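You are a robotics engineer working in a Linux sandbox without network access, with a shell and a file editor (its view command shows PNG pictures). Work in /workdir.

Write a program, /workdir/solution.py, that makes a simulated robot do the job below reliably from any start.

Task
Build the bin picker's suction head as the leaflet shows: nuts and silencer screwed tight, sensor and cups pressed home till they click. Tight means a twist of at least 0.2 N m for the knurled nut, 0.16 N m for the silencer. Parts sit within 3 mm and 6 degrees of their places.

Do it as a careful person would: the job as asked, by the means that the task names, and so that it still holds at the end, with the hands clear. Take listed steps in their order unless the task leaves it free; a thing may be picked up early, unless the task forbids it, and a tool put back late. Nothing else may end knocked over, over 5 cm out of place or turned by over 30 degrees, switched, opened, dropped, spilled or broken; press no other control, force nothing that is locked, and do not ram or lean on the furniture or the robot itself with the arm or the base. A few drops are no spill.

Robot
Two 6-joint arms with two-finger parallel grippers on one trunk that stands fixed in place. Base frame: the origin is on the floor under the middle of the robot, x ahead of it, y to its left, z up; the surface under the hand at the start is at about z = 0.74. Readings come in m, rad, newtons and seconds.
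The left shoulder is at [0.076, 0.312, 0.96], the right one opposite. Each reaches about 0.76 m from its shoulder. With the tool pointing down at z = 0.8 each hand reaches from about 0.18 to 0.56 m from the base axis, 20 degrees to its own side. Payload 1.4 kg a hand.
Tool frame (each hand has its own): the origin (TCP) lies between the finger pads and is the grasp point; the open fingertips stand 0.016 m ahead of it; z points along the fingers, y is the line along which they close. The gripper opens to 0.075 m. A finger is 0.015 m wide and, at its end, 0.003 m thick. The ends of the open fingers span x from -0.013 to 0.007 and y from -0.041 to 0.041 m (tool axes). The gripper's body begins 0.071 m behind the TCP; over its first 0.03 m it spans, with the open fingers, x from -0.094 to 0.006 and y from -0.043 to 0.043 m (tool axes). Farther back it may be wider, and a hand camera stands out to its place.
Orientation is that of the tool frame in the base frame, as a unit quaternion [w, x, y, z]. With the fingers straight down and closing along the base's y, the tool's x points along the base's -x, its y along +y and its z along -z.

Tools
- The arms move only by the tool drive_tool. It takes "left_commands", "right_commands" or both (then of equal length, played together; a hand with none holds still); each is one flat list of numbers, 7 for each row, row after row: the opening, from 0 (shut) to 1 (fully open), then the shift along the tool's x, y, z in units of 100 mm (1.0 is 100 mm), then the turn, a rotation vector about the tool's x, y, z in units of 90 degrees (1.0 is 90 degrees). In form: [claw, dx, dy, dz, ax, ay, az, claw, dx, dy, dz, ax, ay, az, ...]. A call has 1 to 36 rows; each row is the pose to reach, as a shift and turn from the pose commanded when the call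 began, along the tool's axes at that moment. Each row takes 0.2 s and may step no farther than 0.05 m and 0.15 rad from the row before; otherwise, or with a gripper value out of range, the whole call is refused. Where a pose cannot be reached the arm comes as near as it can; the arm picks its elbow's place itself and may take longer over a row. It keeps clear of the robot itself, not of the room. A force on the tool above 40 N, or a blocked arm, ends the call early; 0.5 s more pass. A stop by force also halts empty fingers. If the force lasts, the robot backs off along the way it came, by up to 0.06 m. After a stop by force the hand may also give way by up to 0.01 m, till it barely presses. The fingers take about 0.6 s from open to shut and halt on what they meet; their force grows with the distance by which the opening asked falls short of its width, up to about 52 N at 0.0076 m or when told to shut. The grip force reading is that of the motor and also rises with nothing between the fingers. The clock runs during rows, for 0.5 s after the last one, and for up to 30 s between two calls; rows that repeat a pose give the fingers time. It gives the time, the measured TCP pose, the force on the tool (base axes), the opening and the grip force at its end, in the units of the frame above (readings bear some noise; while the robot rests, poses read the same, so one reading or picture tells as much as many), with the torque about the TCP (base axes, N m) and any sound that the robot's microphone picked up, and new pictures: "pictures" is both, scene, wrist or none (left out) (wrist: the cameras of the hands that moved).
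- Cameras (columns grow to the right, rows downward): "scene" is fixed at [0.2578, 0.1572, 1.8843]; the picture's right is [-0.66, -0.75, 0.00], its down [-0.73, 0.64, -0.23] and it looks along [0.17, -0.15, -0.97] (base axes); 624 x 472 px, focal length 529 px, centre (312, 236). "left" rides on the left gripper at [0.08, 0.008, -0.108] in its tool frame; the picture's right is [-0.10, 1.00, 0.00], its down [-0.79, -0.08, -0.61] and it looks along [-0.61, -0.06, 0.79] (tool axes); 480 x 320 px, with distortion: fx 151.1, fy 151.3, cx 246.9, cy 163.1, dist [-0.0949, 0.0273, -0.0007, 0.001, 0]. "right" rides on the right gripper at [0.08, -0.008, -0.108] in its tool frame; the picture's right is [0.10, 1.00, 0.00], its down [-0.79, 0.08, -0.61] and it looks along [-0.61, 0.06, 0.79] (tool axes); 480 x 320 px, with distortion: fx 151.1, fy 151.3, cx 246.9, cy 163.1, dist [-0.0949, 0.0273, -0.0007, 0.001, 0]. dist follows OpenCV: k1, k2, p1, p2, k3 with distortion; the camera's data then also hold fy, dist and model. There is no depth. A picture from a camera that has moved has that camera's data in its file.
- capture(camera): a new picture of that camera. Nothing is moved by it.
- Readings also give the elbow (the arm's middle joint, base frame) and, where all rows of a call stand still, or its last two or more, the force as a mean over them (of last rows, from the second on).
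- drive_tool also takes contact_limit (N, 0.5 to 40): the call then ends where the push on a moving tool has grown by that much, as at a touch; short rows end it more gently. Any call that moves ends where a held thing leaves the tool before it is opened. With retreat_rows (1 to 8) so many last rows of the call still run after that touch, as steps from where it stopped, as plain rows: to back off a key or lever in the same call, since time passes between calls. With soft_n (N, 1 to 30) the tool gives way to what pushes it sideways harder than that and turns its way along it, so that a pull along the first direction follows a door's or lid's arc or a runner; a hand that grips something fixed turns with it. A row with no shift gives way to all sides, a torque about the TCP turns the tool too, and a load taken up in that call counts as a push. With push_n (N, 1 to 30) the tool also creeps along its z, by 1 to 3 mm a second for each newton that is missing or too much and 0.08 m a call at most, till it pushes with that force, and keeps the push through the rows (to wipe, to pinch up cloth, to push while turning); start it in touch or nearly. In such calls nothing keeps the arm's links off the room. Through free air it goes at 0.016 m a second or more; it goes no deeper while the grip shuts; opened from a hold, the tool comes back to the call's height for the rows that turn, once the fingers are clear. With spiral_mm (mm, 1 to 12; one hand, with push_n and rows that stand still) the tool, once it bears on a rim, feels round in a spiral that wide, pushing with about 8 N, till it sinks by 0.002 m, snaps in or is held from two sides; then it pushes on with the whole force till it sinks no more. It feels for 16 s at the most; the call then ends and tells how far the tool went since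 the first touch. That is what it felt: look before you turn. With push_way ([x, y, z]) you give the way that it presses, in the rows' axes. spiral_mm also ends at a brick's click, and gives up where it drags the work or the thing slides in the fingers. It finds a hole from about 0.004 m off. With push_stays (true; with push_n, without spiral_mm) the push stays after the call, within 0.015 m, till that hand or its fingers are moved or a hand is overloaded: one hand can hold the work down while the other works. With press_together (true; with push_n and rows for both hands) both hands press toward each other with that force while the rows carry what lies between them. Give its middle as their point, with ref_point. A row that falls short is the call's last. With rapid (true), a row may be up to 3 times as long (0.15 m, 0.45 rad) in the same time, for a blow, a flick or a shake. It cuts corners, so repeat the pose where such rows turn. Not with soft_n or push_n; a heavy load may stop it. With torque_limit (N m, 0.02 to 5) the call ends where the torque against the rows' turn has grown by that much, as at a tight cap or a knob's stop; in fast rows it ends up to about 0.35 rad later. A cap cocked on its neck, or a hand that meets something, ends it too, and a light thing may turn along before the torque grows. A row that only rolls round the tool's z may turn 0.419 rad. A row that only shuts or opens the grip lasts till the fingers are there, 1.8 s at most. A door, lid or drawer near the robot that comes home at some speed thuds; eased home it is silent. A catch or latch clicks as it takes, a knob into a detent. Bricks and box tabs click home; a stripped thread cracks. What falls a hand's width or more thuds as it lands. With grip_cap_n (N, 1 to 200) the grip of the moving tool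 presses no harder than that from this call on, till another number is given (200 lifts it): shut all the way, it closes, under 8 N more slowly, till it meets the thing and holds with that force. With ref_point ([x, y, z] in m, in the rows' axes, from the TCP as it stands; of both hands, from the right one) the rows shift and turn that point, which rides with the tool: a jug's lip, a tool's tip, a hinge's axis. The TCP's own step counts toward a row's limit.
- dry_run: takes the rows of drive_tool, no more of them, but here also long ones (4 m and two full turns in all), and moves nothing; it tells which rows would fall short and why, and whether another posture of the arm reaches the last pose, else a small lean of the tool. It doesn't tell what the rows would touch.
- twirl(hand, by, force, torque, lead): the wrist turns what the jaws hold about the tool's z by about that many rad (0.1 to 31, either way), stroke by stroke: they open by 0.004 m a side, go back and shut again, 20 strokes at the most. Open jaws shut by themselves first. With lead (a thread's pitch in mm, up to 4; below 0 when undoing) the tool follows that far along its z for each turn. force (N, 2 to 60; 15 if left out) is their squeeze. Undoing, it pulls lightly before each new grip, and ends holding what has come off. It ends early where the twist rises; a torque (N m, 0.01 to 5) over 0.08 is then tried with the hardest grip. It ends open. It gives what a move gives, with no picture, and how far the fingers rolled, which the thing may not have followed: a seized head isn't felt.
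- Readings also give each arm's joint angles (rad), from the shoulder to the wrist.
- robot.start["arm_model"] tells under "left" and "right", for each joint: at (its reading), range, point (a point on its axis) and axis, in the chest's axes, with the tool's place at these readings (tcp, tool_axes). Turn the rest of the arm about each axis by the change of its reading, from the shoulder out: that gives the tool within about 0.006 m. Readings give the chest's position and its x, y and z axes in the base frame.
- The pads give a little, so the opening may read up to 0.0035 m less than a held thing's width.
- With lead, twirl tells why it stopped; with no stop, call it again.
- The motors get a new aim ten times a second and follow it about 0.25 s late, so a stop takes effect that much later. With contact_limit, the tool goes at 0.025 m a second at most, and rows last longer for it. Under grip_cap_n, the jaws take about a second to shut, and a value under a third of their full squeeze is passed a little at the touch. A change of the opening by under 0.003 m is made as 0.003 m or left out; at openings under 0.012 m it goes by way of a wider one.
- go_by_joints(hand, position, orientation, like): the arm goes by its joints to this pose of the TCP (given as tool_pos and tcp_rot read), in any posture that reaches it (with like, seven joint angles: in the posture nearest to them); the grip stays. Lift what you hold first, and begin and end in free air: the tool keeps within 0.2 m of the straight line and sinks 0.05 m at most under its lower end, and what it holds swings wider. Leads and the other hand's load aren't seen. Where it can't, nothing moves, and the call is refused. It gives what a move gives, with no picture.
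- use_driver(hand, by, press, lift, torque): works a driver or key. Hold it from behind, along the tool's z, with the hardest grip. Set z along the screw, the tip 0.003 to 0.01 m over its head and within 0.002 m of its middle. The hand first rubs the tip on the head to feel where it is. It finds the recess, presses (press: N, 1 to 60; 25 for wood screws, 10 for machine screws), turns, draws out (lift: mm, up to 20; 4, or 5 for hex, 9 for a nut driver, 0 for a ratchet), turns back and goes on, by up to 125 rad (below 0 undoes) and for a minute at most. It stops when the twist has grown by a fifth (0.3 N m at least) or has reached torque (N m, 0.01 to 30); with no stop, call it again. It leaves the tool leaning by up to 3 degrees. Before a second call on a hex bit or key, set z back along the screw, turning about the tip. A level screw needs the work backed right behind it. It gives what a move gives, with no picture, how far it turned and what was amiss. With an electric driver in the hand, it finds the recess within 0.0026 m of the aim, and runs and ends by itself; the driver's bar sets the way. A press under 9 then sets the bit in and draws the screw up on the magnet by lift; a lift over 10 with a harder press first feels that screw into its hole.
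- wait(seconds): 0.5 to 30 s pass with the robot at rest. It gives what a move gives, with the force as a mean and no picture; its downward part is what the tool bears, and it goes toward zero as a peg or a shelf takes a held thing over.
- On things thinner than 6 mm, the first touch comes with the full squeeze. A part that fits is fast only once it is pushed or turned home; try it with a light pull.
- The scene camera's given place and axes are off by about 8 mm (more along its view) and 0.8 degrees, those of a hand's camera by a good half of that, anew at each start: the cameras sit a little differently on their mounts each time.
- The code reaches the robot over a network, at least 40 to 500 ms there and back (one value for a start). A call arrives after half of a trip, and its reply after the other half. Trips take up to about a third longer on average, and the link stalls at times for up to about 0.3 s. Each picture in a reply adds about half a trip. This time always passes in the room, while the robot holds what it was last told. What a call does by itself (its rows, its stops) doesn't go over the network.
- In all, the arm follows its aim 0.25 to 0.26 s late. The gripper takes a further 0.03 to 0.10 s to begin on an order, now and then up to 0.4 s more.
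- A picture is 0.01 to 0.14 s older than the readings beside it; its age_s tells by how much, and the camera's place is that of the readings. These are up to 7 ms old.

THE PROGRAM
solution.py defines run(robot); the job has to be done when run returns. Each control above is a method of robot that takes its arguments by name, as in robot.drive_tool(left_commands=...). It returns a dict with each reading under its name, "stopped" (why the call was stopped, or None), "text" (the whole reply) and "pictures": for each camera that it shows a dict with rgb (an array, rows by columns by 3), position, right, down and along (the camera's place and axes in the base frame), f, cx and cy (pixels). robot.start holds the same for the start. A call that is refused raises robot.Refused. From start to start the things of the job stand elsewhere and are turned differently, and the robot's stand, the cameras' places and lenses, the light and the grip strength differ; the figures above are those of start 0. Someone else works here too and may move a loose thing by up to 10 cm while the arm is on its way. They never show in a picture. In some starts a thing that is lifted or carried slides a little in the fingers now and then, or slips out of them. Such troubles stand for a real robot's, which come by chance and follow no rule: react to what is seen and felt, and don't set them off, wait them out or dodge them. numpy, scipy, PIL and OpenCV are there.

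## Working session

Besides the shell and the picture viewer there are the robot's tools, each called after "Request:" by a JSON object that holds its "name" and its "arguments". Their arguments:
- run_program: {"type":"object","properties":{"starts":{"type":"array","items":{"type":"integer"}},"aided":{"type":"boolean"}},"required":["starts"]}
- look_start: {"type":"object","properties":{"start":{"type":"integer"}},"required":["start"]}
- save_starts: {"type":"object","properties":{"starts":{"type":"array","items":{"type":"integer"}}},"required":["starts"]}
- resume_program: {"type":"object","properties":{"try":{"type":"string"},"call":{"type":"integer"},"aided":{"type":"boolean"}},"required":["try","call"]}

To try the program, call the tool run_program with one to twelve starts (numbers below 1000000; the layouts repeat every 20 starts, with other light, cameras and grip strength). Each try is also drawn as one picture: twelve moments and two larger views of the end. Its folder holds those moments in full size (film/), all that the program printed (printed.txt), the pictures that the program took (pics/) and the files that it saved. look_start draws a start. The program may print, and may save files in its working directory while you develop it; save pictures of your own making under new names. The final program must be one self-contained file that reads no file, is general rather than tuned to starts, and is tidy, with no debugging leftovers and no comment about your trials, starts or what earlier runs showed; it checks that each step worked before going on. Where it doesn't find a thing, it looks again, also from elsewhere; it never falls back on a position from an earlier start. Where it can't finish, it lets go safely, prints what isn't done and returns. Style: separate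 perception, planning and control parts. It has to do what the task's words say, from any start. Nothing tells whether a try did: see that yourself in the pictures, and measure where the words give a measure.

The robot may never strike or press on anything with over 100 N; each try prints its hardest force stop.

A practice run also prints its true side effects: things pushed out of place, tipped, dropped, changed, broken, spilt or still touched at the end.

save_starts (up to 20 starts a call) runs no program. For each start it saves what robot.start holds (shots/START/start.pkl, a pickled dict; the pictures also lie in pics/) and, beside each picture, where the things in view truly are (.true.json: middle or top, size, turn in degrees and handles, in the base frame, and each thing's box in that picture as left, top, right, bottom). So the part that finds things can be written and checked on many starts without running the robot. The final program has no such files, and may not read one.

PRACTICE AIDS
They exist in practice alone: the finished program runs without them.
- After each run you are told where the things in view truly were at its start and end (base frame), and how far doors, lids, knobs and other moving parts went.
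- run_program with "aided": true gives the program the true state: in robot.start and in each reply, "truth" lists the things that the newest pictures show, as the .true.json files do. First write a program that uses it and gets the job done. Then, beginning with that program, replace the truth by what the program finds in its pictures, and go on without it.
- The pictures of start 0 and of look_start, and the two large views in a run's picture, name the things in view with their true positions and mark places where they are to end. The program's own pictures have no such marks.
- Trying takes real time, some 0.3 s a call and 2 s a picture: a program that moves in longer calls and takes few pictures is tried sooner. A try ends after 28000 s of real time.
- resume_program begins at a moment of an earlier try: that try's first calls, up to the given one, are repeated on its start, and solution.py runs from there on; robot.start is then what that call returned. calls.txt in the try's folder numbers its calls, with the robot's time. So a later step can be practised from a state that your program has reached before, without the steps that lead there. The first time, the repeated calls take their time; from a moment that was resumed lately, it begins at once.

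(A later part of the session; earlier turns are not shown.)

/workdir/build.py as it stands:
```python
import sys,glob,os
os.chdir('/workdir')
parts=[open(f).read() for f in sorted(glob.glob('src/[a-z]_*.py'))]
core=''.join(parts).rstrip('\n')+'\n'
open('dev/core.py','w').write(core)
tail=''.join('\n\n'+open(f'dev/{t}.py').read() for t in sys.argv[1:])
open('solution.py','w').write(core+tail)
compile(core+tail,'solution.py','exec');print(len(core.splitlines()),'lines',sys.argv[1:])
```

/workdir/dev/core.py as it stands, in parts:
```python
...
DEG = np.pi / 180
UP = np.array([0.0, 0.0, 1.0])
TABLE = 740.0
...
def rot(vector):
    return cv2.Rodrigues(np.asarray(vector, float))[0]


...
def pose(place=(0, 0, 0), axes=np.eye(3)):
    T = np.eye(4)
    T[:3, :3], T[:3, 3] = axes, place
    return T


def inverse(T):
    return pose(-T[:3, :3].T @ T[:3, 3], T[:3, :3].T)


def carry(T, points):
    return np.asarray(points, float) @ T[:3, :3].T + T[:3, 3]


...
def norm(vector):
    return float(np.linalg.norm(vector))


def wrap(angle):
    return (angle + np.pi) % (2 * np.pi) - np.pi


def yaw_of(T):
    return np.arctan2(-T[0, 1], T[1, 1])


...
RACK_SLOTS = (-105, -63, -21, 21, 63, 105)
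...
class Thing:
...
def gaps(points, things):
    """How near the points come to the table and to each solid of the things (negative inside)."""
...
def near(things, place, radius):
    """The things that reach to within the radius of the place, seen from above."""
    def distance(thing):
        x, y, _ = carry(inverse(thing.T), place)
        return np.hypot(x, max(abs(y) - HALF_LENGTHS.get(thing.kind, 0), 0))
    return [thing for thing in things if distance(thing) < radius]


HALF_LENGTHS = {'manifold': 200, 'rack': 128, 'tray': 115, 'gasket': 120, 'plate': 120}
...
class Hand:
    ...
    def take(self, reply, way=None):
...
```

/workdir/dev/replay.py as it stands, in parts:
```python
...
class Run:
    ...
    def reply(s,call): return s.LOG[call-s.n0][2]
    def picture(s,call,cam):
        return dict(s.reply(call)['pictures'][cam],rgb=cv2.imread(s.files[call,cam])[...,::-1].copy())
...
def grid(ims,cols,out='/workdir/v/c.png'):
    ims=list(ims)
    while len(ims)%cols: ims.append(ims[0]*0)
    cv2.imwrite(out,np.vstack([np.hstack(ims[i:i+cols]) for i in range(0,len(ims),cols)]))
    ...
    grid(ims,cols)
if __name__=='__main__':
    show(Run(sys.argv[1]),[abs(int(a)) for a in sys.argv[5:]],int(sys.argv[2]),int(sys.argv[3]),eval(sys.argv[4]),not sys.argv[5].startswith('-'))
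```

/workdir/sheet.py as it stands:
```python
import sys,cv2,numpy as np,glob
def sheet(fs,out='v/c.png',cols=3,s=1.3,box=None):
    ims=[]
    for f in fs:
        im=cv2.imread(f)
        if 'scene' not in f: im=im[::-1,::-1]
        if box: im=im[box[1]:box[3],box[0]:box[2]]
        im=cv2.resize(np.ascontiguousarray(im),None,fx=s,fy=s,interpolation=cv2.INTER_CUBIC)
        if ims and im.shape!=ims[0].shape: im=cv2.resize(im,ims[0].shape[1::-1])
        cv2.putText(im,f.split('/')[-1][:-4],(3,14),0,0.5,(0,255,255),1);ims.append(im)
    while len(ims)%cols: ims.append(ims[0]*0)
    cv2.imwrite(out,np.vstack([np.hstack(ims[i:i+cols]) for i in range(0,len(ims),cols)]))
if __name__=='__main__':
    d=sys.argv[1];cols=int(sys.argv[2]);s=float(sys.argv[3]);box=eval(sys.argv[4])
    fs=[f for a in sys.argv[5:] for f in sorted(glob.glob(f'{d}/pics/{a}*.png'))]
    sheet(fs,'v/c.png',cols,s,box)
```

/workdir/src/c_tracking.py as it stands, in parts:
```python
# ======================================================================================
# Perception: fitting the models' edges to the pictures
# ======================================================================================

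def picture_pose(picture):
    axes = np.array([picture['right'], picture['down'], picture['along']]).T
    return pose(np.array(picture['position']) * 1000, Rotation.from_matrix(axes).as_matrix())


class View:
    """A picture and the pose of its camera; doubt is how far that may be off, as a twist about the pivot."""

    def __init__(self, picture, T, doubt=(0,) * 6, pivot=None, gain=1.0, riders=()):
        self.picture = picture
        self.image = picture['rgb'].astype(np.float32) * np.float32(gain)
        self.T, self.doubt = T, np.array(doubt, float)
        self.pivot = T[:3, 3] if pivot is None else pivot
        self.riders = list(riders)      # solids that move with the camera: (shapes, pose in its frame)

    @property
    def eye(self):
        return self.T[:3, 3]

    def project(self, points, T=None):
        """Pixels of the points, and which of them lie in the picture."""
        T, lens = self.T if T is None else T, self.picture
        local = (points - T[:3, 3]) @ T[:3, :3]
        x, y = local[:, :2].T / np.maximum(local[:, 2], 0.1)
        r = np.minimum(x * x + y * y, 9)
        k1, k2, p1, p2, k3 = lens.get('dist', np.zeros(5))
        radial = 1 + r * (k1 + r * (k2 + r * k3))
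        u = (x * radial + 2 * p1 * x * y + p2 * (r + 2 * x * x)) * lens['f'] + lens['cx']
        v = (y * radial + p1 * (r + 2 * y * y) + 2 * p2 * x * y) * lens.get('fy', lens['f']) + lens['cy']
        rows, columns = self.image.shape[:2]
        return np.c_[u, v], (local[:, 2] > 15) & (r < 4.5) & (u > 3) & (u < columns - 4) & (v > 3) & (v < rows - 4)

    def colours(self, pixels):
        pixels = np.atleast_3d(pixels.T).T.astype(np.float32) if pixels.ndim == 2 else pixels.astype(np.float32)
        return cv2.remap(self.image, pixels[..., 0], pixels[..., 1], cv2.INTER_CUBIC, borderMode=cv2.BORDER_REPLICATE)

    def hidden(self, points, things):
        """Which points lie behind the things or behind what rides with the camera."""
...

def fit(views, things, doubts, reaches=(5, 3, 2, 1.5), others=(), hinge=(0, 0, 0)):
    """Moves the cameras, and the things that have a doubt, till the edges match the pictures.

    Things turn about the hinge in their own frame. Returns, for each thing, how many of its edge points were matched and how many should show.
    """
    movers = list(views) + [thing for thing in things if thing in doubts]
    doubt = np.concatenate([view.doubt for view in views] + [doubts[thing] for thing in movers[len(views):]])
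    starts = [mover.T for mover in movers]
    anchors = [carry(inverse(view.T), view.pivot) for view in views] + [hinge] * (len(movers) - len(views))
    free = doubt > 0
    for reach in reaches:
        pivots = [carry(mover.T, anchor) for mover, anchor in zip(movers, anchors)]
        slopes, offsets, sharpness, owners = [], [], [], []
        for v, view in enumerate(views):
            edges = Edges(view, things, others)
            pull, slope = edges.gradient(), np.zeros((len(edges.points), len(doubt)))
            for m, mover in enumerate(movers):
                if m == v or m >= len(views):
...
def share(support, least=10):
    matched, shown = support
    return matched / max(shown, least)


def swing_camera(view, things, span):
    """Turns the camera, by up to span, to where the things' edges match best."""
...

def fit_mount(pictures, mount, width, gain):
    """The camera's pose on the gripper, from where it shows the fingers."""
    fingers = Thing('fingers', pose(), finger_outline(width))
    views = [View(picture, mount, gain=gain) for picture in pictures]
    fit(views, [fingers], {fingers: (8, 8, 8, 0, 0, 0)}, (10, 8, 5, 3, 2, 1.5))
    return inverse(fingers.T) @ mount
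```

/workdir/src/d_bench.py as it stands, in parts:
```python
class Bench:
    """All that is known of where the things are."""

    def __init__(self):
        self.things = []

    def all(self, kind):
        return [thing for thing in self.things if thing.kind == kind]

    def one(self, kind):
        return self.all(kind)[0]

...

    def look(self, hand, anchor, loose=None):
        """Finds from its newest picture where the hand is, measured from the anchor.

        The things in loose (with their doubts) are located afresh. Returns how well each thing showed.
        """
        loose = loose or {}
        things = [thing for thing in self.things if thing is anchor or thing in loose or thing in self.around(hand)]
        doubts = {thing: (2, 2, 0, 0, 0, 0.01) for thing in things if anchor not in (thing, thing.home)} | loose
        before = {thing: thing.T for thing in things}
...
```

Request:
{"name": "run_program", "arguments": {"starts": [5,7,9,16,18,3], "aided": true}}

```text
start 5: the program ran to its end; ended at 21 s after 11 calls; force stops 0; side effects: none; picture: runs/017_start5/film.png
truly, at the start (base frame, m): filter cartridge middle [0.476, -0.18, 0.757], turned -90.0 degrees; filter cartridge middle [0.476, -0.264, 0.757], turned -90.0 degrees; filter cartridge middle [0.476, -0.306, 0.757], turned -90.0 degrees; filter cartridge middle [0.476, -0.39, 0.757], turned -90.0 degrees; ejector nozzle middle [0.476, -0.222, 0.764], turned -90.0 degrees; gasket middle [0.581, -0.305, 0.756], turned -90.0 degrees; cup plate middle [0.581, 0.405, 0.769], turned -90.0 degrees; knurled nut middle [0.416, 0.11, 0.748], turned -90.0 degrees; knurled nut middle [0.608, 0.207, 0.748], turned -110.0 degrees; silencer middle [0.61,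 -0.136, 0.758], turned -76.0 degrees; proximity sensor middle [0.476, -0.348, 0.766], turned -90.0 degrees; large suction cup middle [0.476, 0.478, 0.763], turned -90.0 degrees; small suction cup middle [0.476, 0.416, 0.763], turned -90.0 degrees; small suction cup middle [0.476, 0.292, 0.763], turned -90.0 degrees; large suction cup middle [0.476, 0.354, 0.763], turned -90.0 degrees
truly, at the end (base frame, m): filter cartridge middle [0.476, -0.18, 0.757], turned -90.0 degrees; filter cartridge middle [0.476, -0.264, 0.757], turned -90.0 degrees; filter cartridge middle [0.476, -0.306, 0.757], turned -90.0 degrees; filter cartridge middle [0.476, -0.39, 0.757], turned -90.0 degrees; ejector nozzle middle [0.476, -0.222, 0.764], turned -90.0 degrees; gasket middle [0.581, -0.305, 0.756], turned -90.0 degrees; cup plate middle [0.581, 0.405, 0.769], turned -90.0 degrees; knurled nut middle [0.416, 0.11, 0.748], turned -90.0 degrees; knurled nut middle [0.608, 0.207, 0.748], turned -110.0 degrees; silencer middle [0.61, -0.136, 0.758], turned -76.0 degrees; proximity sensor middle [0.476, -0.348, 0.766], turned -90.0 degrees; large suction cup middle [0.476, 0.478, 0.763], turned -90.0 degrees; small suction cup middle [0.476, 0.416, 0.763], turned -90.0 degrees; small suction cup middle [0.476, 0.292, 0.763], turned -90.0 degrees; large suction cup middle [0.476, 0.354, 0.763], turned -90.0 degrees

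start 7: the program ran to its end; ended at 22 s after 11 calls; force stops 0; side effects: none; picture: runs/017_start7/film.png
truly, at the start (base frame, m): filter cartridge middle [0.476, -0.18, 0.757], turned -90.0 degrees; filter cartridge middle [0.476, -0.264, 0.757], turned -90.0 degrees; filter cartridge middle [0.476, -0.306, 0.757], turned -90.0 degrees; filter cartridge middle [0.476, -0.39, 0.757], turned -90.0 degrees; ejector nozzle middle [0.476, -0.222, 0.764], turned -90.0 degrees; gasket middle [0.581, -0.305, 0.756], turned -90.0 degrees; cup plate middle [0.581, 0.405, 0.769], turned -90.0 degrees; knurled nut middle [0.461, 0.092, 0.748], turned -106.0 degrees; knurled nut middle [0.526, 0.186, 0.748], turned -82.0 degrees; silencer middle [0.428, -0.113, 0.758], turned -94.0 degrees; proximity sensor middle [0.476, -0.348, 0.766], turned -90.0 degrees; large suction cup middle [0.476, 0.478, 0.763], turned -90.0 degrees; small suction cup middle [0.476, 0.416, 0.763], turned -90.0 degrees; small suction cup middle [0.476, 0.292, 0.763], turned -90.0 degrees; large suction cup middle [0.476, 0.354, 0.763], turned -90.0 degrees
truly, at the end (base frame, m): filter cartridge middle [0.476, -0.18, 0.757], turned -90.0 degrees; filter cartridge middle [0.476, -0.264, 0.757], turned -90.0 degrees; filter cartridge middle [0.476, -0.306, 0.757], turned -90.0 degrees; filter cartridge middle [0.476, -0.39, 0.757], turned -90.0 degrees; ejector nozzle middle [0.476, -0.222, 0.764], turned -90.0 degrees; gasket middle [0.581, -0.305, 0.756], turned -90.0 degrees; cup plate middle [0.581, 0.405, 0.769], turned -90.0 degrees; knurled nut middle [0.461, 0.092, 0.748], turned -106.0 degrees; knurled nut middle [0.526, 0.186, 0.748], turned -82.0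 degrees; silencer middle [0.428, -0.113, 0.758], turned -94.0 degrees; proximity sensor middle [0.476, -0.348, 0.766], turned -90.0 degrees; large suction cup middle [0.476, 0.478, 0.763], turned -90.0 degrees; small suction cup middle [0.476, 0.416, 0.763], turned -90.0 degrees; small suction cup middle [0.476, 0.292, 0.763], turned -90.0 degrees; large suction cup middle [0.476, 0.354, 0.763], turned -90.0 degrees

start 9: the program ran to its end; ended at 21 s after 11 calls; force stops 0; side effects: none; picture: runs/017_start9/film.png
truly, at the start (base frame, m): filter cartridge middle [0.476, -0.18, 0.757], turned -90.0 degrees; filter cartridge middle [0.476, -0.264, 0.757], turned -90.0 degrees; filter cartridge middle [0.476, -0.306, 0.757], turned -90.0 degrees; filter cartridge middle [0.476, -0.39, 0.757], turned -90.0 degrees; ejector nozzle middle [0.476, -0.222, 0.764], turned -90.0 degrees; gasket middle [0.581, -0.305, 0.756], turned -90.0 degrees; cup plate middle [0.581, 0.405, 0.769], turned -90.0 degrees; knurled nut middle [0.493, 0.021, 0.748], turned -53.0 degrees; knurled nut middle [0.51, 0.213, 0.748], turned -99.0 degrees; silencer middle [0.383, -0.015, 0.758], turned -112.0 degrees; proximity sensor middle [0.476, -0.348, 0.766], turned -90.0 degrees; large suction cup middle [0.476, 0.478, 0.763], turned -90.0 degrees; small suction cup middle [0.476, 0.416, 0.763], turned -90.0 degrees; small suction cup middle [0.476, 0.292, 0.763], turned -90.0 degrees; large suction cup middle [0.476, 0.354, 0.763], turned -90.0 degrees
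truly, at the end (base frame, m): filter cartridge middle [0.476, -0.18, 0.757], turned -90.0 degrees; filter cartridge middle [0.476, -0.264, 0.757], turned -90.0 degrees; filter cartridge middle [0.476, -0.306, 0.757], turned -90.0 degrees; filter cartridge middle [0.476, -0.39, 0.757], turned -90.0 degrees; ejector nozzle middle [0.476, -0.222, 0.764], turned -90.0 degrees; gasket middle [0.581, -0.305, 0.756], turned -90.0 degrees; cup plate middle [0.581, 0.405, 0.769], turned -90.0 degrees; knurled nut middle [0.493, 0.021, 0.748], turned -53.0 degrees; knurled nut middle [0.51, 0.213, 0.748], turned -99.0 degrees; silencer middle [0.383, -0.015, 0.758], turned -112.0 degrees; proximity sensor middle [0.476, -0.348, 0.766], turned -90.0 degrees; large suction cup middle [0.476, 0.478, 0.763], turned -90.0 degrees; small suction cup middle [0.476, 0.416, 0.763], turned -90.0 degrees; small suction cup middle [0.476, 0.292, 0.763], turned -90.0 degrees; large suction cup middle [0.476, 0.354, 0.763], turned -90.0 degrees

start 16: the program ran to its end; ended at 23 s after 11 calls; force stops 0; side effects: none; picture: runs/017_start16/film.png
truly, at the start (base frame, m): filter cartridge middle [0.526, -0.23, 0.757], turned -90.0 degrees; filter cartridge middle [0.526, -0.314, 0.757], turned -90.0 degrees; filter cartridge middle [0.526, -0.356, 0.757], turned -90.0 degrees; filter cartridge middle [0.526, -0.44, 0.757], turned -90.0 degrees; ejector nozzle middle [0.526, -0.272, 0.764], turned -90.0 degrees; gasket middle [0.631, -0.355, 0.756], turned -90.0 degrees; cup plate middle [0.631, 0.355, 0.769], turned -90.0 degrees; knurled nut middle [0.477, 0.108, 0.748], turned -96.0 degrees; knurled nut middle [0.497, 0.057, 0.748], turned -103.0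 degrees; silencer middle [0.57, -0.175, 0.758], turned -108.0 degrees; proximity sensor middle [0.526, -0.398, 0.766], turned -90.0 degrees; large suction cup middle [0.526, 0.428, 0.763], turned -90.0 degrees; small suction cup middle [0.526, 0.366, 0.763], turned -90.0 degrees; small suction cup middle [0.526, 0.242, 0.763], turned -90.0 degrees; large suction cup middle [0.526, 0.304, 0.763], turned -90.0 degrees
truly, at the end (base frame, m): filter cartridge middle [0.526, -0.23, 0.757], turned -90.0 degrees; filter cartridge middle [0.526, -0.314, 0.757], turned -90.0 degrees; filter cartridge middle [0.526, -0.356, 0.757], turned -90.0 degrees; filter cartridge middle [0.526, -0.44, 0.757], turned -90.0 degrees; ejector nozzle middle [0.526, -0.272, 0.764], turned -90.0 degrees; gasket middle [0.631, -0.355, 0.756], turned -90.0 degrees; cup plate middle [0.631, 0.355, 0.769], turned -90.0 degrees; knurled nut middle [0.477, 0.108, 0.748], turned -96.0 degrees; knurled nut middle [0.497, 0.057, 0.748], turned -103.0 degrees; silencer middle [0.57, -0.175, 0.758], turned -108.0 degrees; proximity sensor middle [0.526, -0.398, 0.766], turned -90.0 degrees; large suction cup middle [0.526, 0.428, 0.763], turned -90.0 degrees; small suction cup middle [0.526, 0.366, 0.763], turned -90.0 degrees; small suction cup middle [0.526, 0.242, 0.763], turned -90.0 degrees; large suction cup middle [0.526, 0.304, 0.763], turned -90.0 degrees

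start 18: the program ran to its end; ended at 20 s after 11 calls; force stops 0; side effects: none; picture: runs/017_start18/film.png
truly, at the start (base frame, m): filter cartridge middle [0.476, -0.18, 0.757], turned -90.0 degrees; filter cartridge middle [0.476, -0.264, 0.757], turned -90.0 degrees; filter cartridge middle [0.476, -0.306, 0.757], turned -90.0 degrees; filter cartridge middle [0.476, -0.39, 0.757], turned -90.0 degrees; ejector nozzle middle [0.476, -0.222, 0.764], turned -90.0 degrees; gasket middle [0.581, -0.305, 0.756], turned -90.0 degrees; cup plate middle [0.581, 0.405, 0.769], turned -90.0 degrees; knurled nut middle [0.483, 0.067, 0.748], turned -110.0 degrees; knurled nut middle [0.428, 0.202, 0.748], turned -63.0 degrees; silencer middle [0.422, -0.085, 0.758], turned -72.0 degrees; proximity sensor middle [0.476, -0.348, 0.766], turned -90.0 degrees; large suction cup middle [0.476, 0.478, 0.763], turned -90.0 degrees; small suction cup middle [0.476, 0.416, 0.763], turned -90.0 degrees; small suction cup middle [0.476, 0.292, 0.763], turned -90.0 degrees; large suction cup middle [0.476, 0.354, 0.763], turned -90.0 degrees
truly, at the end (base frame, m): filter cartridge middle [0.476, -0.18, 0.757], turned -90.0 degrees; filter cartridge middle [0.476, -0.264, 0.757], turned -90.0 degrees; filter cartridge middle [0.476, -0.306, 0.757], turned -90.0 degrees; filter cartridge middle [0.476, -0.39, 0.757], turned -90.0 degrees; ejector nozzle middle [0.476, -0.222, 0.764], turned -90.0 degrees; gasket middle [0.581, -0.305, 0.756], turned -90.0 degrees; cup plate middle [0.581, 0.405, 0.769], turned -90.0 degrees; knurled nut middle [0.483, 0.067, 0.748], turned -110.0 degrees; knurled nut middle [0.428, 0.202, 0.748], turned -63.0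 degrees; silencer middle [0.422, -0.085, 0.758], turned -72.0 degrees; proximity sensor middle [0.476, -0.348, 0.766], turned -90.0 degrees; large suction cup middle [0.476, 0.478, 0.763], turned -90.0 degrees; small suction cup middle [0.476, 0.416, 0.763], turned -90.0 degrees; small suction cup middle [0.476, 0.292, 0.763], turned -90.0 degrees; large suction cup middle [0.476, 0.354, 0.763], turned -90.0 degrees

start 3: the program ran to its end; ended at 21 s after 11 calls; force stops 0; side effects: none; picture: runs/017_start3/film.png
truly, at the start (base frame, m): filter cartridge middle [0.476, -0.18, 0.757], turned -90.0 degrees; filter cartridge middle [0.476, -0.264, 0.757], turned -90.0 degrees; filter cartridge middle [0.476, -0.306, 0.757], turned -90.0 degrees; filter cartridge middle [0.476, -0.39, 0.757], turned -90.0 degrees; ejector nozzle middle [0.476, -0.222, 0.764], turned -90.0 degrees; gasket middle [0.581, -0.305, 0.756], turned -90.0 degrees; cup plate middle [0.581, 0.405, 0.769], turned -90.0 degrees; knurled nut middle [0.497, 0.025, 0.748], turned -95.0 degrees; knurled nut middle [0.429, 0.217, 0.748], turned -124.0 degrees; silencer middle [0.499, -0.111, 0.758], turned -87.0 degrees; proximity sensor middle [0.476, -0.348, 0.766], turned -90.0 degrees; large suction cup middle [0.476, 0.478, 0.763], turned -90.0 degrees; small suction cup middle [0.476, 0.416, 0.763], turned -90.0 degrees; small suction cup middle [0.476, 0.292, 0.763], turned -90.0 degrees; large suction cup middle [0.476, 0.354, 0.763], turned -90.0 degrees
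truly, at the end (base frame, m): filter cartridge middle [0.476, -0.18, 0.757], turned -90.0 degrees; filter cartridge middle [0.476, -0.264, 0.757], turned -90.0 degrees; filter cartridge middle [0.476, -0.306, 0.757], turned -90.0 degrees; filter cartridge middle [0.476, -0.39, 0.757], turned -90.0 degrees; ejector nozzle middle [0.476, -0.222, 0.764], turned -90.0 degrees; gasket middle [0.581, -0.305, 0.756], turned -90.0 degrees; cup plate middle [0.581, 0.405, 0.769], turned -90.0 degrees; knurled nut middle [0.497, 0.025, 0.748], turned -95.0 degrees; knurled nut middle [0.429, 0.217, 0.748], turned -124.0 degrees; silencer middle [0.499, -0.111, 0.758], turned -87.0 degrees; proximity sensor middle [0.476, -0.348, 0.766], turned -90.0 degrees; large suction cup middle [0.476, 0.478, 0.763], turned -90.0 degrees; small suction cup middle [0.476, 0.416, 0.763], turned -90.0 degrees; small suction cup middle [0.476, 0.292, 0.763], turned -90.0 degrees; large suction cup middle [0.476, 0.354, 0.763], turned -90.0 degrees
```

```bash
cd /workdir && python3 -c "
import glob,sys
sys.path.insert(0,'.')
from sheet import sheet
fs=sorted(glob.glob('runs/017_start5/pics/*.png'))
fs=[f for f in fs if 'scene' not in f and '000' not in f]
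sheet(fs,'v/c.png',3,1.25)"
```

```text
(no output)
```

View /workdir/v/c.png

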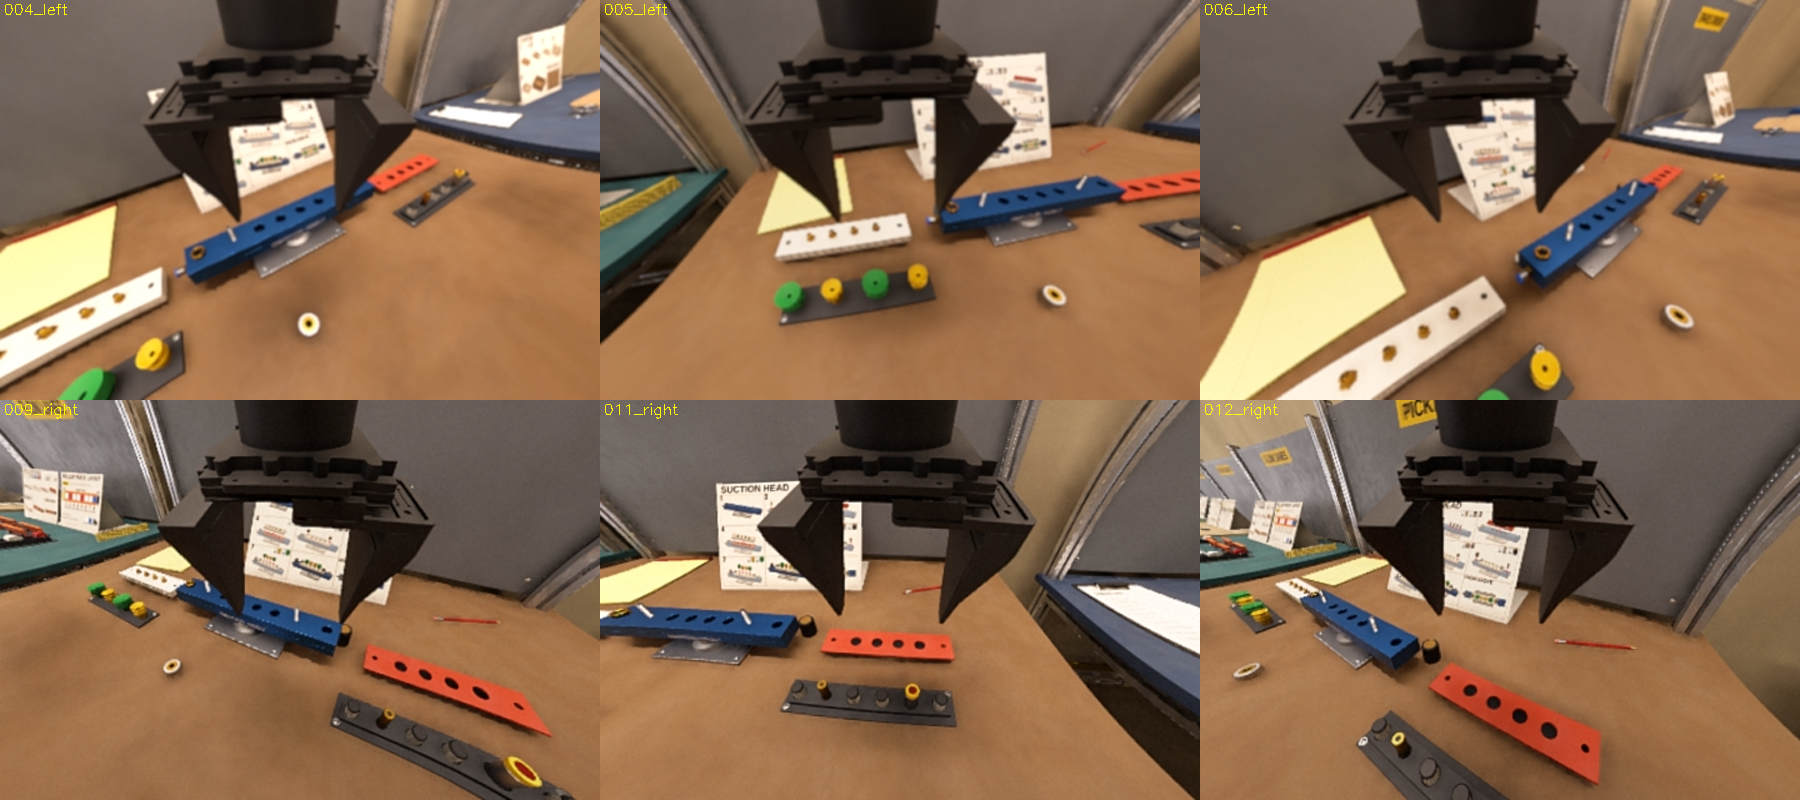

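```bash
cd /workdir && cp -r src src_v1 && python3 - <<'E'
import re
p='src/c_tracking.py';s=open(p).read()
s=s.replace("""        self.T, self.doubt = T, np.array(doubt, float)
""","""        self.T, self.expected, self.doubt = T, T, np.array(doubt, float)
""")
s=s.replace("""    starts = [mover.T for mover in movers]
    anchors = [carry(inverse(view.T), view.pivot) for view in views] + [hinge] * (len(movers) - len(views))
""","""    starts = [view.expected for view in views] + [thing.T for thing in movers[len(views):]]
    anchors = [carry(inverse(view.expected), view.pivot) for view in views] + [hinge] * (len(movers) - len(views))
""")
s=s.replace('''def fit_mount(''','''def align(view, things, doubts, spans):
    """Fits the view's pose, and the things that have a doubt, from swings of several spans till the edges match.

    Returns the share of all edge points that matched, and each thing's counts.
    """
    before, best = {thing: thing.T for thing in things}, None
    for span in spans:
        view.T = view.expected
        if span:
            swing_camera(view, things, span)
        support = fit([view], things, doubts, (8, 5, 3, 2, 1.5) if span else (5, 3, 2, 1.5))
        matched, shown = np.sum(list(support.values()), axis=0)
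        if best is None or matched > best[0]:
            best = matched, matched / max(shown, 60), support, view.T, {thing: thing.T for thing in things}
        for thing in things:
            thing.T = before[thing]
        if best[1] > 0.7:
            break
    _, quality, support, view.T, found = best
    return quality, support, found


def fit_mount(''')
s+='''# ======================================================================================
# Perception: finding things by their colours
# ======================================================================================

PALETTE = dict(table=(140, 100, 64), blue=(25, 70, 130), red=(210, 70, 45), white=(200, 190, 175), dark=(45, 43, 40),
               green=(45, 140, 55), yellow=(215, 160, 25))
# A kind's colour, and the width, length and mean height of the patch that it shows in that colour.
PATCHES = {'manifold': ('blue', 62, 363, 50), 'gasket': ('red', 56, 240, 3), 'plate': ('white', 60, 240, 9),
           'rack': ('dark', 54, 255, 5), 'tray': ('dark', 52, 230, 4),
           'large cup': ('green', 36, 36, 28), 'small cup': ('yellow', 28, 28, 28),
           'nut': ('white', 28, 28, 13), 'silencer': ('dark', 36, 36, 20),
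           'sensor': ('yellow', 18, 18, 42), 'nozzle': ('yellow', 14, 14, 35), 'filter': ('dark', 20, 20, 20)}


def hue(colours):
    log = np.log(np.maximum(colours, 0) + 14.0)
    return log - 0.6 * log.mean(-1, keepdims=True)


def table_gain(views):
    """The gain on red, green and blue that gives the table its usual colour in these views."""
    points = np.array([(x, y, TABLE) for x in range(300, 650, 10) for y in range(-450, 450, 10)], float)
    colours = []
    for view in views:
        pixels, inside = view.project(points)
        colours.append(view.colours(pixels)[0][inside & ~view.hidden(points, [])])
    gain = np.array(PALETTE['table']) / np.maximum(np.median(np.vstack(colours), axis=0), 10)
    return np.clip(gain / gain[1], 0.75, 1.3) * np.clip(gain[1], 0.5, 2)


class Chart:
    """The colours in a view, laid out on the table's plane."""
    STEP = 3.0

    def __init__(self, view):
        x, y = np.meshgrid(np.arange(200, 860, self.STEP), np.arange(-720, 720, self.STEP))
        self.eye, self.points = view.eye, np.dstack([x, y, np.full_like(x, TABLE)])
        pixels, inside = view.project(self.points.reshape(-1, 3))
        self.known = (inside & ~view.hidden(self.points.reshape(-1, 3), [])).reshape(x.shape)
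        seen = hue(view.colours(pixels.reshape(*x.shape, 2)))
        self.labels = np.argmin([((seen - hue(np.array(colour))) ** 2).sum(2) for colour in PALETTE.values()], axis=0)

    def guesses(self, kind, floor, count):
        """Scores and poses of the patches that look most like such a thing standing at that height."""
        colour, width, length, height = PATCHES[kind]
        scale = (self.eye[2] - TABLE) / (self.eye[2] - floor - height)
        evidence = (((self.labels == list(PALETTE).index(colour)) - 0.5) * self.known).astype(np.float32)
        reach = int((length / 2 + 20) * scale / self.STEP)
        x, y = np.mgrid[-reach:reach + 1, -reach:reach + 1][::-1] * self.STEP / scale
        yaws, scores = np.arange(-90, 90, 4) * DEG if length > width else [0.0], []
        for yaw in yaws:
            across, along = np.abs(x * np.cos(yaw) + y * np.sin(yaw)), np.abs(y * np.cos(yaw) - x * np.sin(yaw))
            outside = np.maximum(across - width / 2, along - length / 2) if length > width else np.hypot(x, y) - width / 2
            inner, band = outside < 0, (outside > 2) & (outside < 12)
            scores.append(cv2.filter2D(evidence, -1, (inner / inner.sum() - band / band.sum()).astype(np.float32)))
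        score, turn, found = np.max(scores, axis=0), np.argmax(scores, axis=0), []
        while len(found) < count and score.max() > 0.12:
            peak = np.unravel_index(score.argmax(), score.shape)
            place = self.eye + (self.points[peak] - self.eye) / scale
            found.append((score[peak], pose(np.r_[place[:2], floor], rot(UP * yaws[turn[peak]]))))
            score[np.linalg.norm(self.points - self.points[peak], axis=2) < 0.4 * (width + length) * scale] = 0
        return found


'''
open(p,'w').write(s)
E
python3 build.py devlib x13 && cat > dev/s2.py <<'E'
from replay import *
def views_of(run):
    r=Run(run);st=r.reply(0);vs=[];hands={}
    class Rb: start=dict(st,pictures={c:r.picture(0,c) for c in('left','right','scene')})
    for side in('left','right'):
        h=Hand(Rb,side);calls=[c for (c,cam) in sorted(r.files) if cam==side and c>0];reps=[dict(r.reply(c),pictures={side:r.picture(c,side)}) for c in calls]
        def mk():
            out=[]
            for rep in reps: h.take(rep);out.append(h.view((10,10,10,.05,.05,.05)))
            return out
        h.gain=table_gain(mk());h.mount=fit_mount([x['pictures'][side] for x in reps],h.mount,h.width,h.gain);hands[side]=h;vs+=mk()
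    p=r.picture(3,'scene');v=View(p,picture_pose(p));vs.append(View(p,picture_pose(p),(8,8,12,.014,.014,.014),gain=table_gain([v])))
    return vs,hands
if __name__=='__main__':
    ims=[]
    for s in(5,9,16,18):
        vs,hands=views_of(f'017_start{s}');print(s,[h.gain for h in hands.values()],[h.mount[:3,3] for h in hands.values()])
        for v in(vs[0],vs[1],vs[4],vs[6]):
            c=Chart(v);im=(np.array(list(PALETTE.values()))[c.labels]*c.known[...,None]).astype(np.uint8)[...,::-1]
            ims.append(np.ascontiguousarray(im.transpose(1,0,2)[::-1,::-1]))
    grid(ims,4)
E
cd dev && python3 s2.py
```

```text
1117 lines ['devlib', 'x13']
5 [array([0.84, 0.86, 0.84]), array([0.92, 0.98, 0.90])] [array([80.75, 6.75, -107.03]), array([78.84, -8.18, -108.41])]
9 [array([0.88, 0.81, 0.65]), array([1.03, 0.97, 0.75])] [array([84.59, 10.35, -111.75]), array([80.67, -6.74, -106.61])]
16 [array([0.98, 1.03, 0.99]), array([1.02, 0.98, 0.92])] [array([79.22, 8.70, -106.87]), array([75.54, -7.53, -101.75])]
18 [array([0.95, 0.92, 0.78]), array([1.18, 1.22, 1.05])] [array([80.89, 4.19, -98.72]), array([70.08, -10.27, -101.80])]
```

View /workdir/v/c.png

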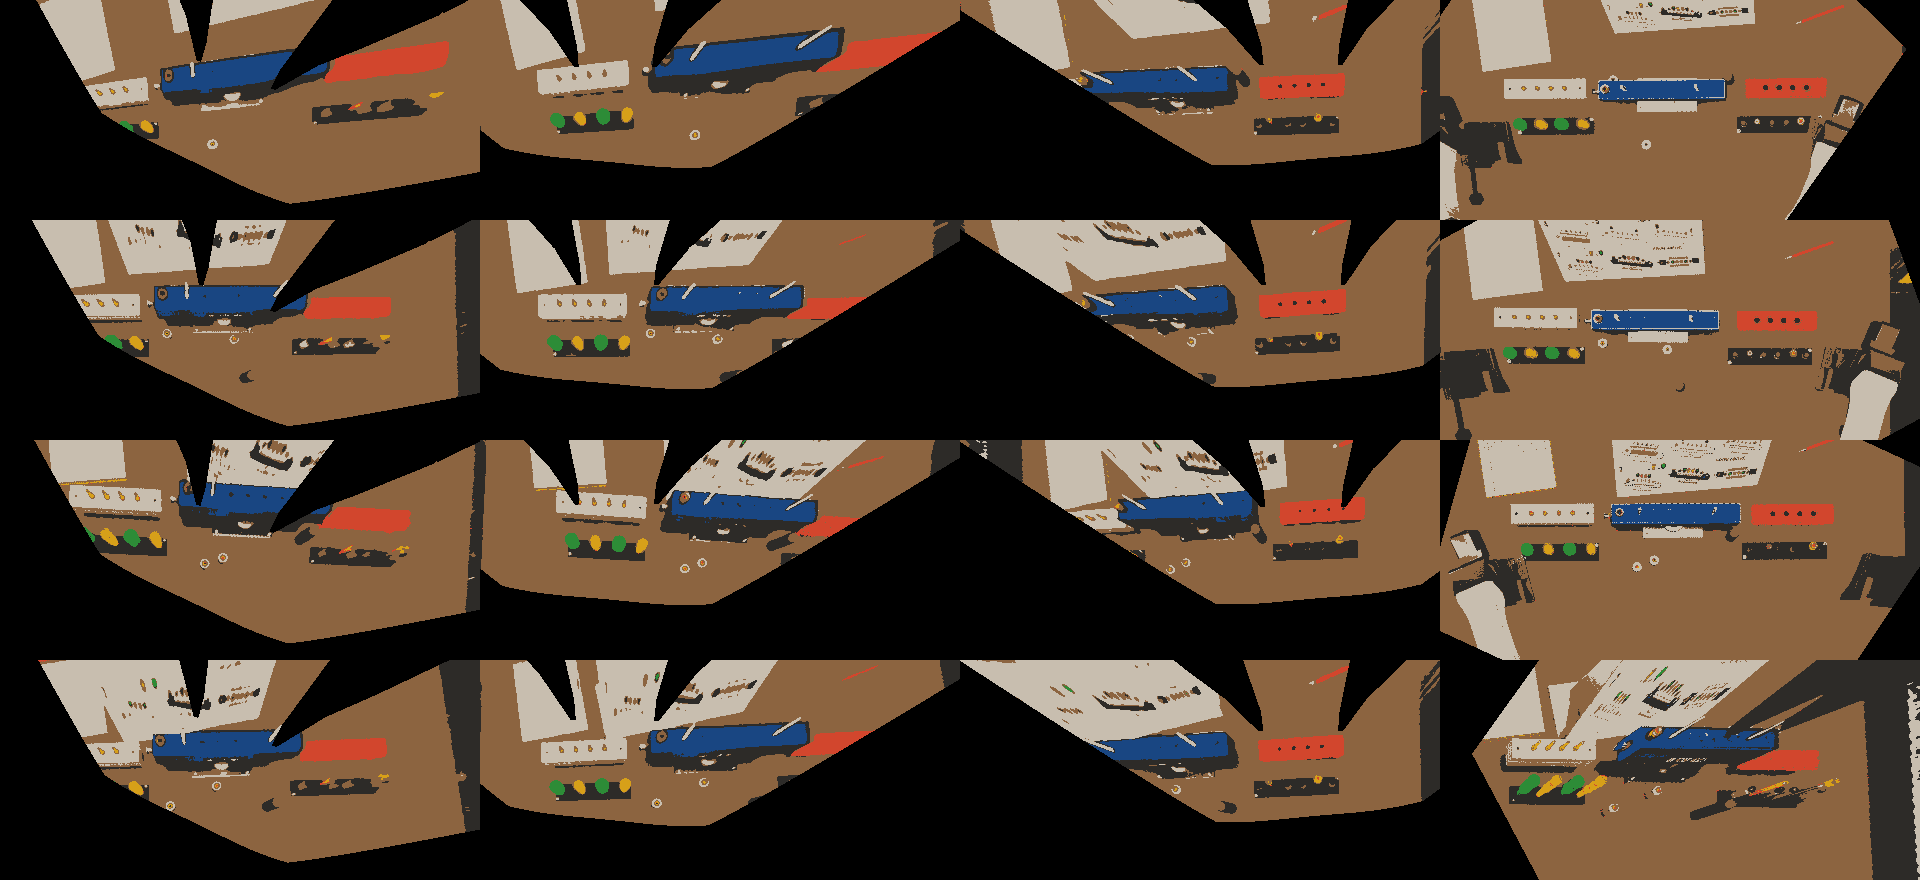

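```bash
cd /workdir && python3 - <<'E'
p='src/c_tracking.py';s=open(p).read()
s=s.replace("def fit(views, things, doubts, reaches=(5, 3, 2, 1.5), others=(), hinge=(0, 0, 0)):","def fit(views, things, doubts, reaches=(5, 3, 2, 1.5), others=(), hinge=(0, 0, 0), steady=False):")
s=s.replace("doubt = np.concatenate([view.doubt for view in views]","doubt = np.concatenate([view.doubt * (not steady) for view in views]")
s=s.replace("'manifold': ('blue', 62, 363, 50)","'manifold': ('blue', 54, 363, 62)")
open(p,'w').write(s)
p='src/d_bench.py';s=open(p).read()
s=s.replace('''    def look(self, hand''','''    def missing(self):
        return [kind for kind, (count, _) in KIT.items() if len(self.all(kind)) < count]

    def survey(self, views):
        """Adds what the views show of the kit. Returns the views that could be placed."""
        if not self.all('manifold') and not self.find_manifold(views):
            return []
        placed = [view for view in views
                  if view.T is not view.expected or align(view, self.things, {}, (0.1, 0.2, 0))[0] > 0.4]
        self.refine(placed)
        charts = [Chart(view) for view in placed]
        for kind in self.missing():
            count, floor = KIT[kind]
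            if kind in RACKED:
                guesses = [rack.T @ pose((0, y, floor)) for rack in self.all('rack') for y in RACK_SLOTS]
            else:
                guesses = [T for _, T in sorted((guess for chart in charts for guess in chart.guesses(kind, TABLE + floor, 3 * count)),
                                                key=lambda guess: -guess[0])]
            for thing in self.confirm(kind, guesses, placed):
                if len(self.all(kind)) < count and self.has_room(thing):
                    self.things.append(thing)
            if kind in HALF_LENGTHS:
                self.refine(placed)
        for thing in self.things:
            fixtures = self.all('rack') if thing.kind in RACKED else self.all('tray') if 'cup' in thing.kind else []
            thing.home = next(iter(near(fixtures, thing.place, 20)), None)
        return placed

    def find_manifold(self, views):
        guesses = [(score, view, T) for view in views for score, T in Chart(view).guesses('manifold', TABLE, 1) if score > 0.4]
        if not guesses:
            return False
        _, view, best = max(guesses, key=lambda guess: guess[0])
        place = np.median([T[:3, 3] for _, _, T in guesses], axis=0)
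        yaw = yaw_of(best) + np.median([wrap(2 * (yaw_of(T) - yaw_of(best))) / 2 for _, _, T in guesses])
        options = []
        for turn in (0, np.pi):
            thing = Thing('manifold', pose(place, rot(UP * (yaw + turn))))
            options.append((sum(align(view, [thing], {}, (0.1, 0.2))[0] for _, view, _ in guesses) / len(guesses), thing))
        for view in views:
            view.T = view.expected
        quality, thing = max(options, key=lambda option: option[0])
        self.things += [thing] * (quality > 0.4)
        return quality > 0.4

    def refine(self, views):
        """Fits all cameras and things to all the views at once."""
        if views:
            fit(views, self.things, {thing: (20, 20, 0, 0, 0, 0.1 * (thing.kind in HALF_LENGTHS)) for thing in self.things},
                (3, 2, 1.5, 1.5))

    def has_room(self, thing):
        half = HALF_LENGTHS.get(thing.kind, 0)
        inside = [(0, y, z) for y in np.arange(-half, half + 1, 8) for z in (2, thing.height - 1)]
        return gaps(carry(thing.T, inside), near(self.things, thing.place, half + 40)).min() > 0.5

    def confirm(self, kind, guesses, views):
        """The things whose edges the views show at or near the guessed poses, the clearest first."""
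        found, tried, long = [], [], kind in HALF_LENGTHS
        doubt, reaches = ((15, 15, 0, 0, 0, 0.05), (8, 5, 3, 2, 1.5)) if long else ((6, 6, 0, 0, 0, 0), (4, 2.5, 1.5))
        if kind in RACKED:
            doubt, reaches = (1, 1, 0, 0, 0, 0), (2, 1.5)
        for T in guesses:
            thing = Thing(kind, T)
            if self.has_room(thing) and all(norm(thing.place - place) > 5 + 10 * long for place in tried):
                tried.append(thing.place)
                support = fit(views, [thing], {thing: doubt}, reaches, near(self.things, thing.place, 200), steady=True)
                found.append((share(support[thing], 25), thing))
        if DEBUG: print(kind, [(round(q, 2), t.place[:2].round()) for q, t in sorted(found, key=lambda pair: -pair[0])][:7])
        return [thing for shown, thing in sorted(found, key=lambda pair: -pair[0]) if shown > 0.35]

    def look(self, hand''',1)
s=s.replace('''class Bench:''','''DEBUG = True
# How many of each kind there are and how high over the table they stand, in the order in which they are sought.
KIT = {'manifold': (1, 0), 'gasket': (1, 14), 'plate': (1, 14), 'large cup': (2, 6), 'small cup': (2, 6),
       'rack': (1, 0), 'tray': (1, 0), 'sensor': (1, 4), 'nozzle': (1, 4), 'filter': (4, 4),
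       'silencer': (1, 0), 'nut': (2, 0)}
RACKED = ('sensor', 'nozzle', 'filter')


class Bench:''',1)
open(p,'w').write(s)
E
python3 build.py devlib x13 && cat > dev/s3.py <<'E'
from s2 import *
import time
NAMES={'filter cartridge':'filter','ejector nozzle':'nozzle','gasket':'gasket','cup plate':'plate','knurled nut':'nut','silencer':'silencer','proximity sensor':'sensor','large suction cup':'large cup','small suction cup':'small cup'}
def score(b,s):
    truth=pickle.load(open(f'/workdir/dev/truth{s%20}.pkl','rb'));o=np.array([50,-50,0])*(s%20==16)
    M=pose(np.array([565.5,49.5,740])+o);G=M@inverse(b.one('manifold').T);out=[]
    ts=[(NAMES[t['name']],np.array(t['centre'])*1e3) for t in truth if t['name'] in NAMES]+[('rack',np.array([476,-285,740])+o),('tray',np.array([476,385,740])+o)]
    for t in b.things[1:]:
        d=min([carry(G,t.place)[:2]-p[:2] for k,p in ts if k==t.kind],key=norm);out.append(f'{t.kind[:3]}({d[0]:.0f},{d[1]:.0f})')
    print('  gauge',b.one('manifold').place-M[:3,3],round(yaw_of(b.one('manifold').T)/DEG,1),'missing',b.missing(),*out)
if __name__=='__main__':
  for s in map(int,sys.argv[2:]):
    vs,hands=views_of(f'{sys.argv[1]}_start{s}');t0=time.time();b=Bench();print('== start',s)
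    p=b.survey([vs[i] for i in(0,1,3,4,6)]);print(len(p),time.time()-t0);score(b,s)
E
cd dev && python3 s3.py 017 5 9 16 18
```

```text
1196 lines ['devlib', 'x13']
== start 5Traceback (most recent call last):
  File "/workdir/dev/s3.py", line 14, in <module>
    p=b.survey([vs[i] for i in(0,1,3,4,6)]);print(len(p),time.time()-t0);score(b,s)
  File "/workdir/dev/core.py", line 579, in survey
    if not self.all('manifold') and not self.find_manifold(views):
                                        ~~~~~~~~~~~~~~~~~~^^^^^^^
  File "/workdir/dev/core.py", line 616, in find_manifold
    self.things += [thing] * (quality > 0.4)
                   ~~~~~~~~^~~~~~~~~~~~~~~~~
TypeError: can't multiply sequence by non-int of type 'numpy.bool'
```

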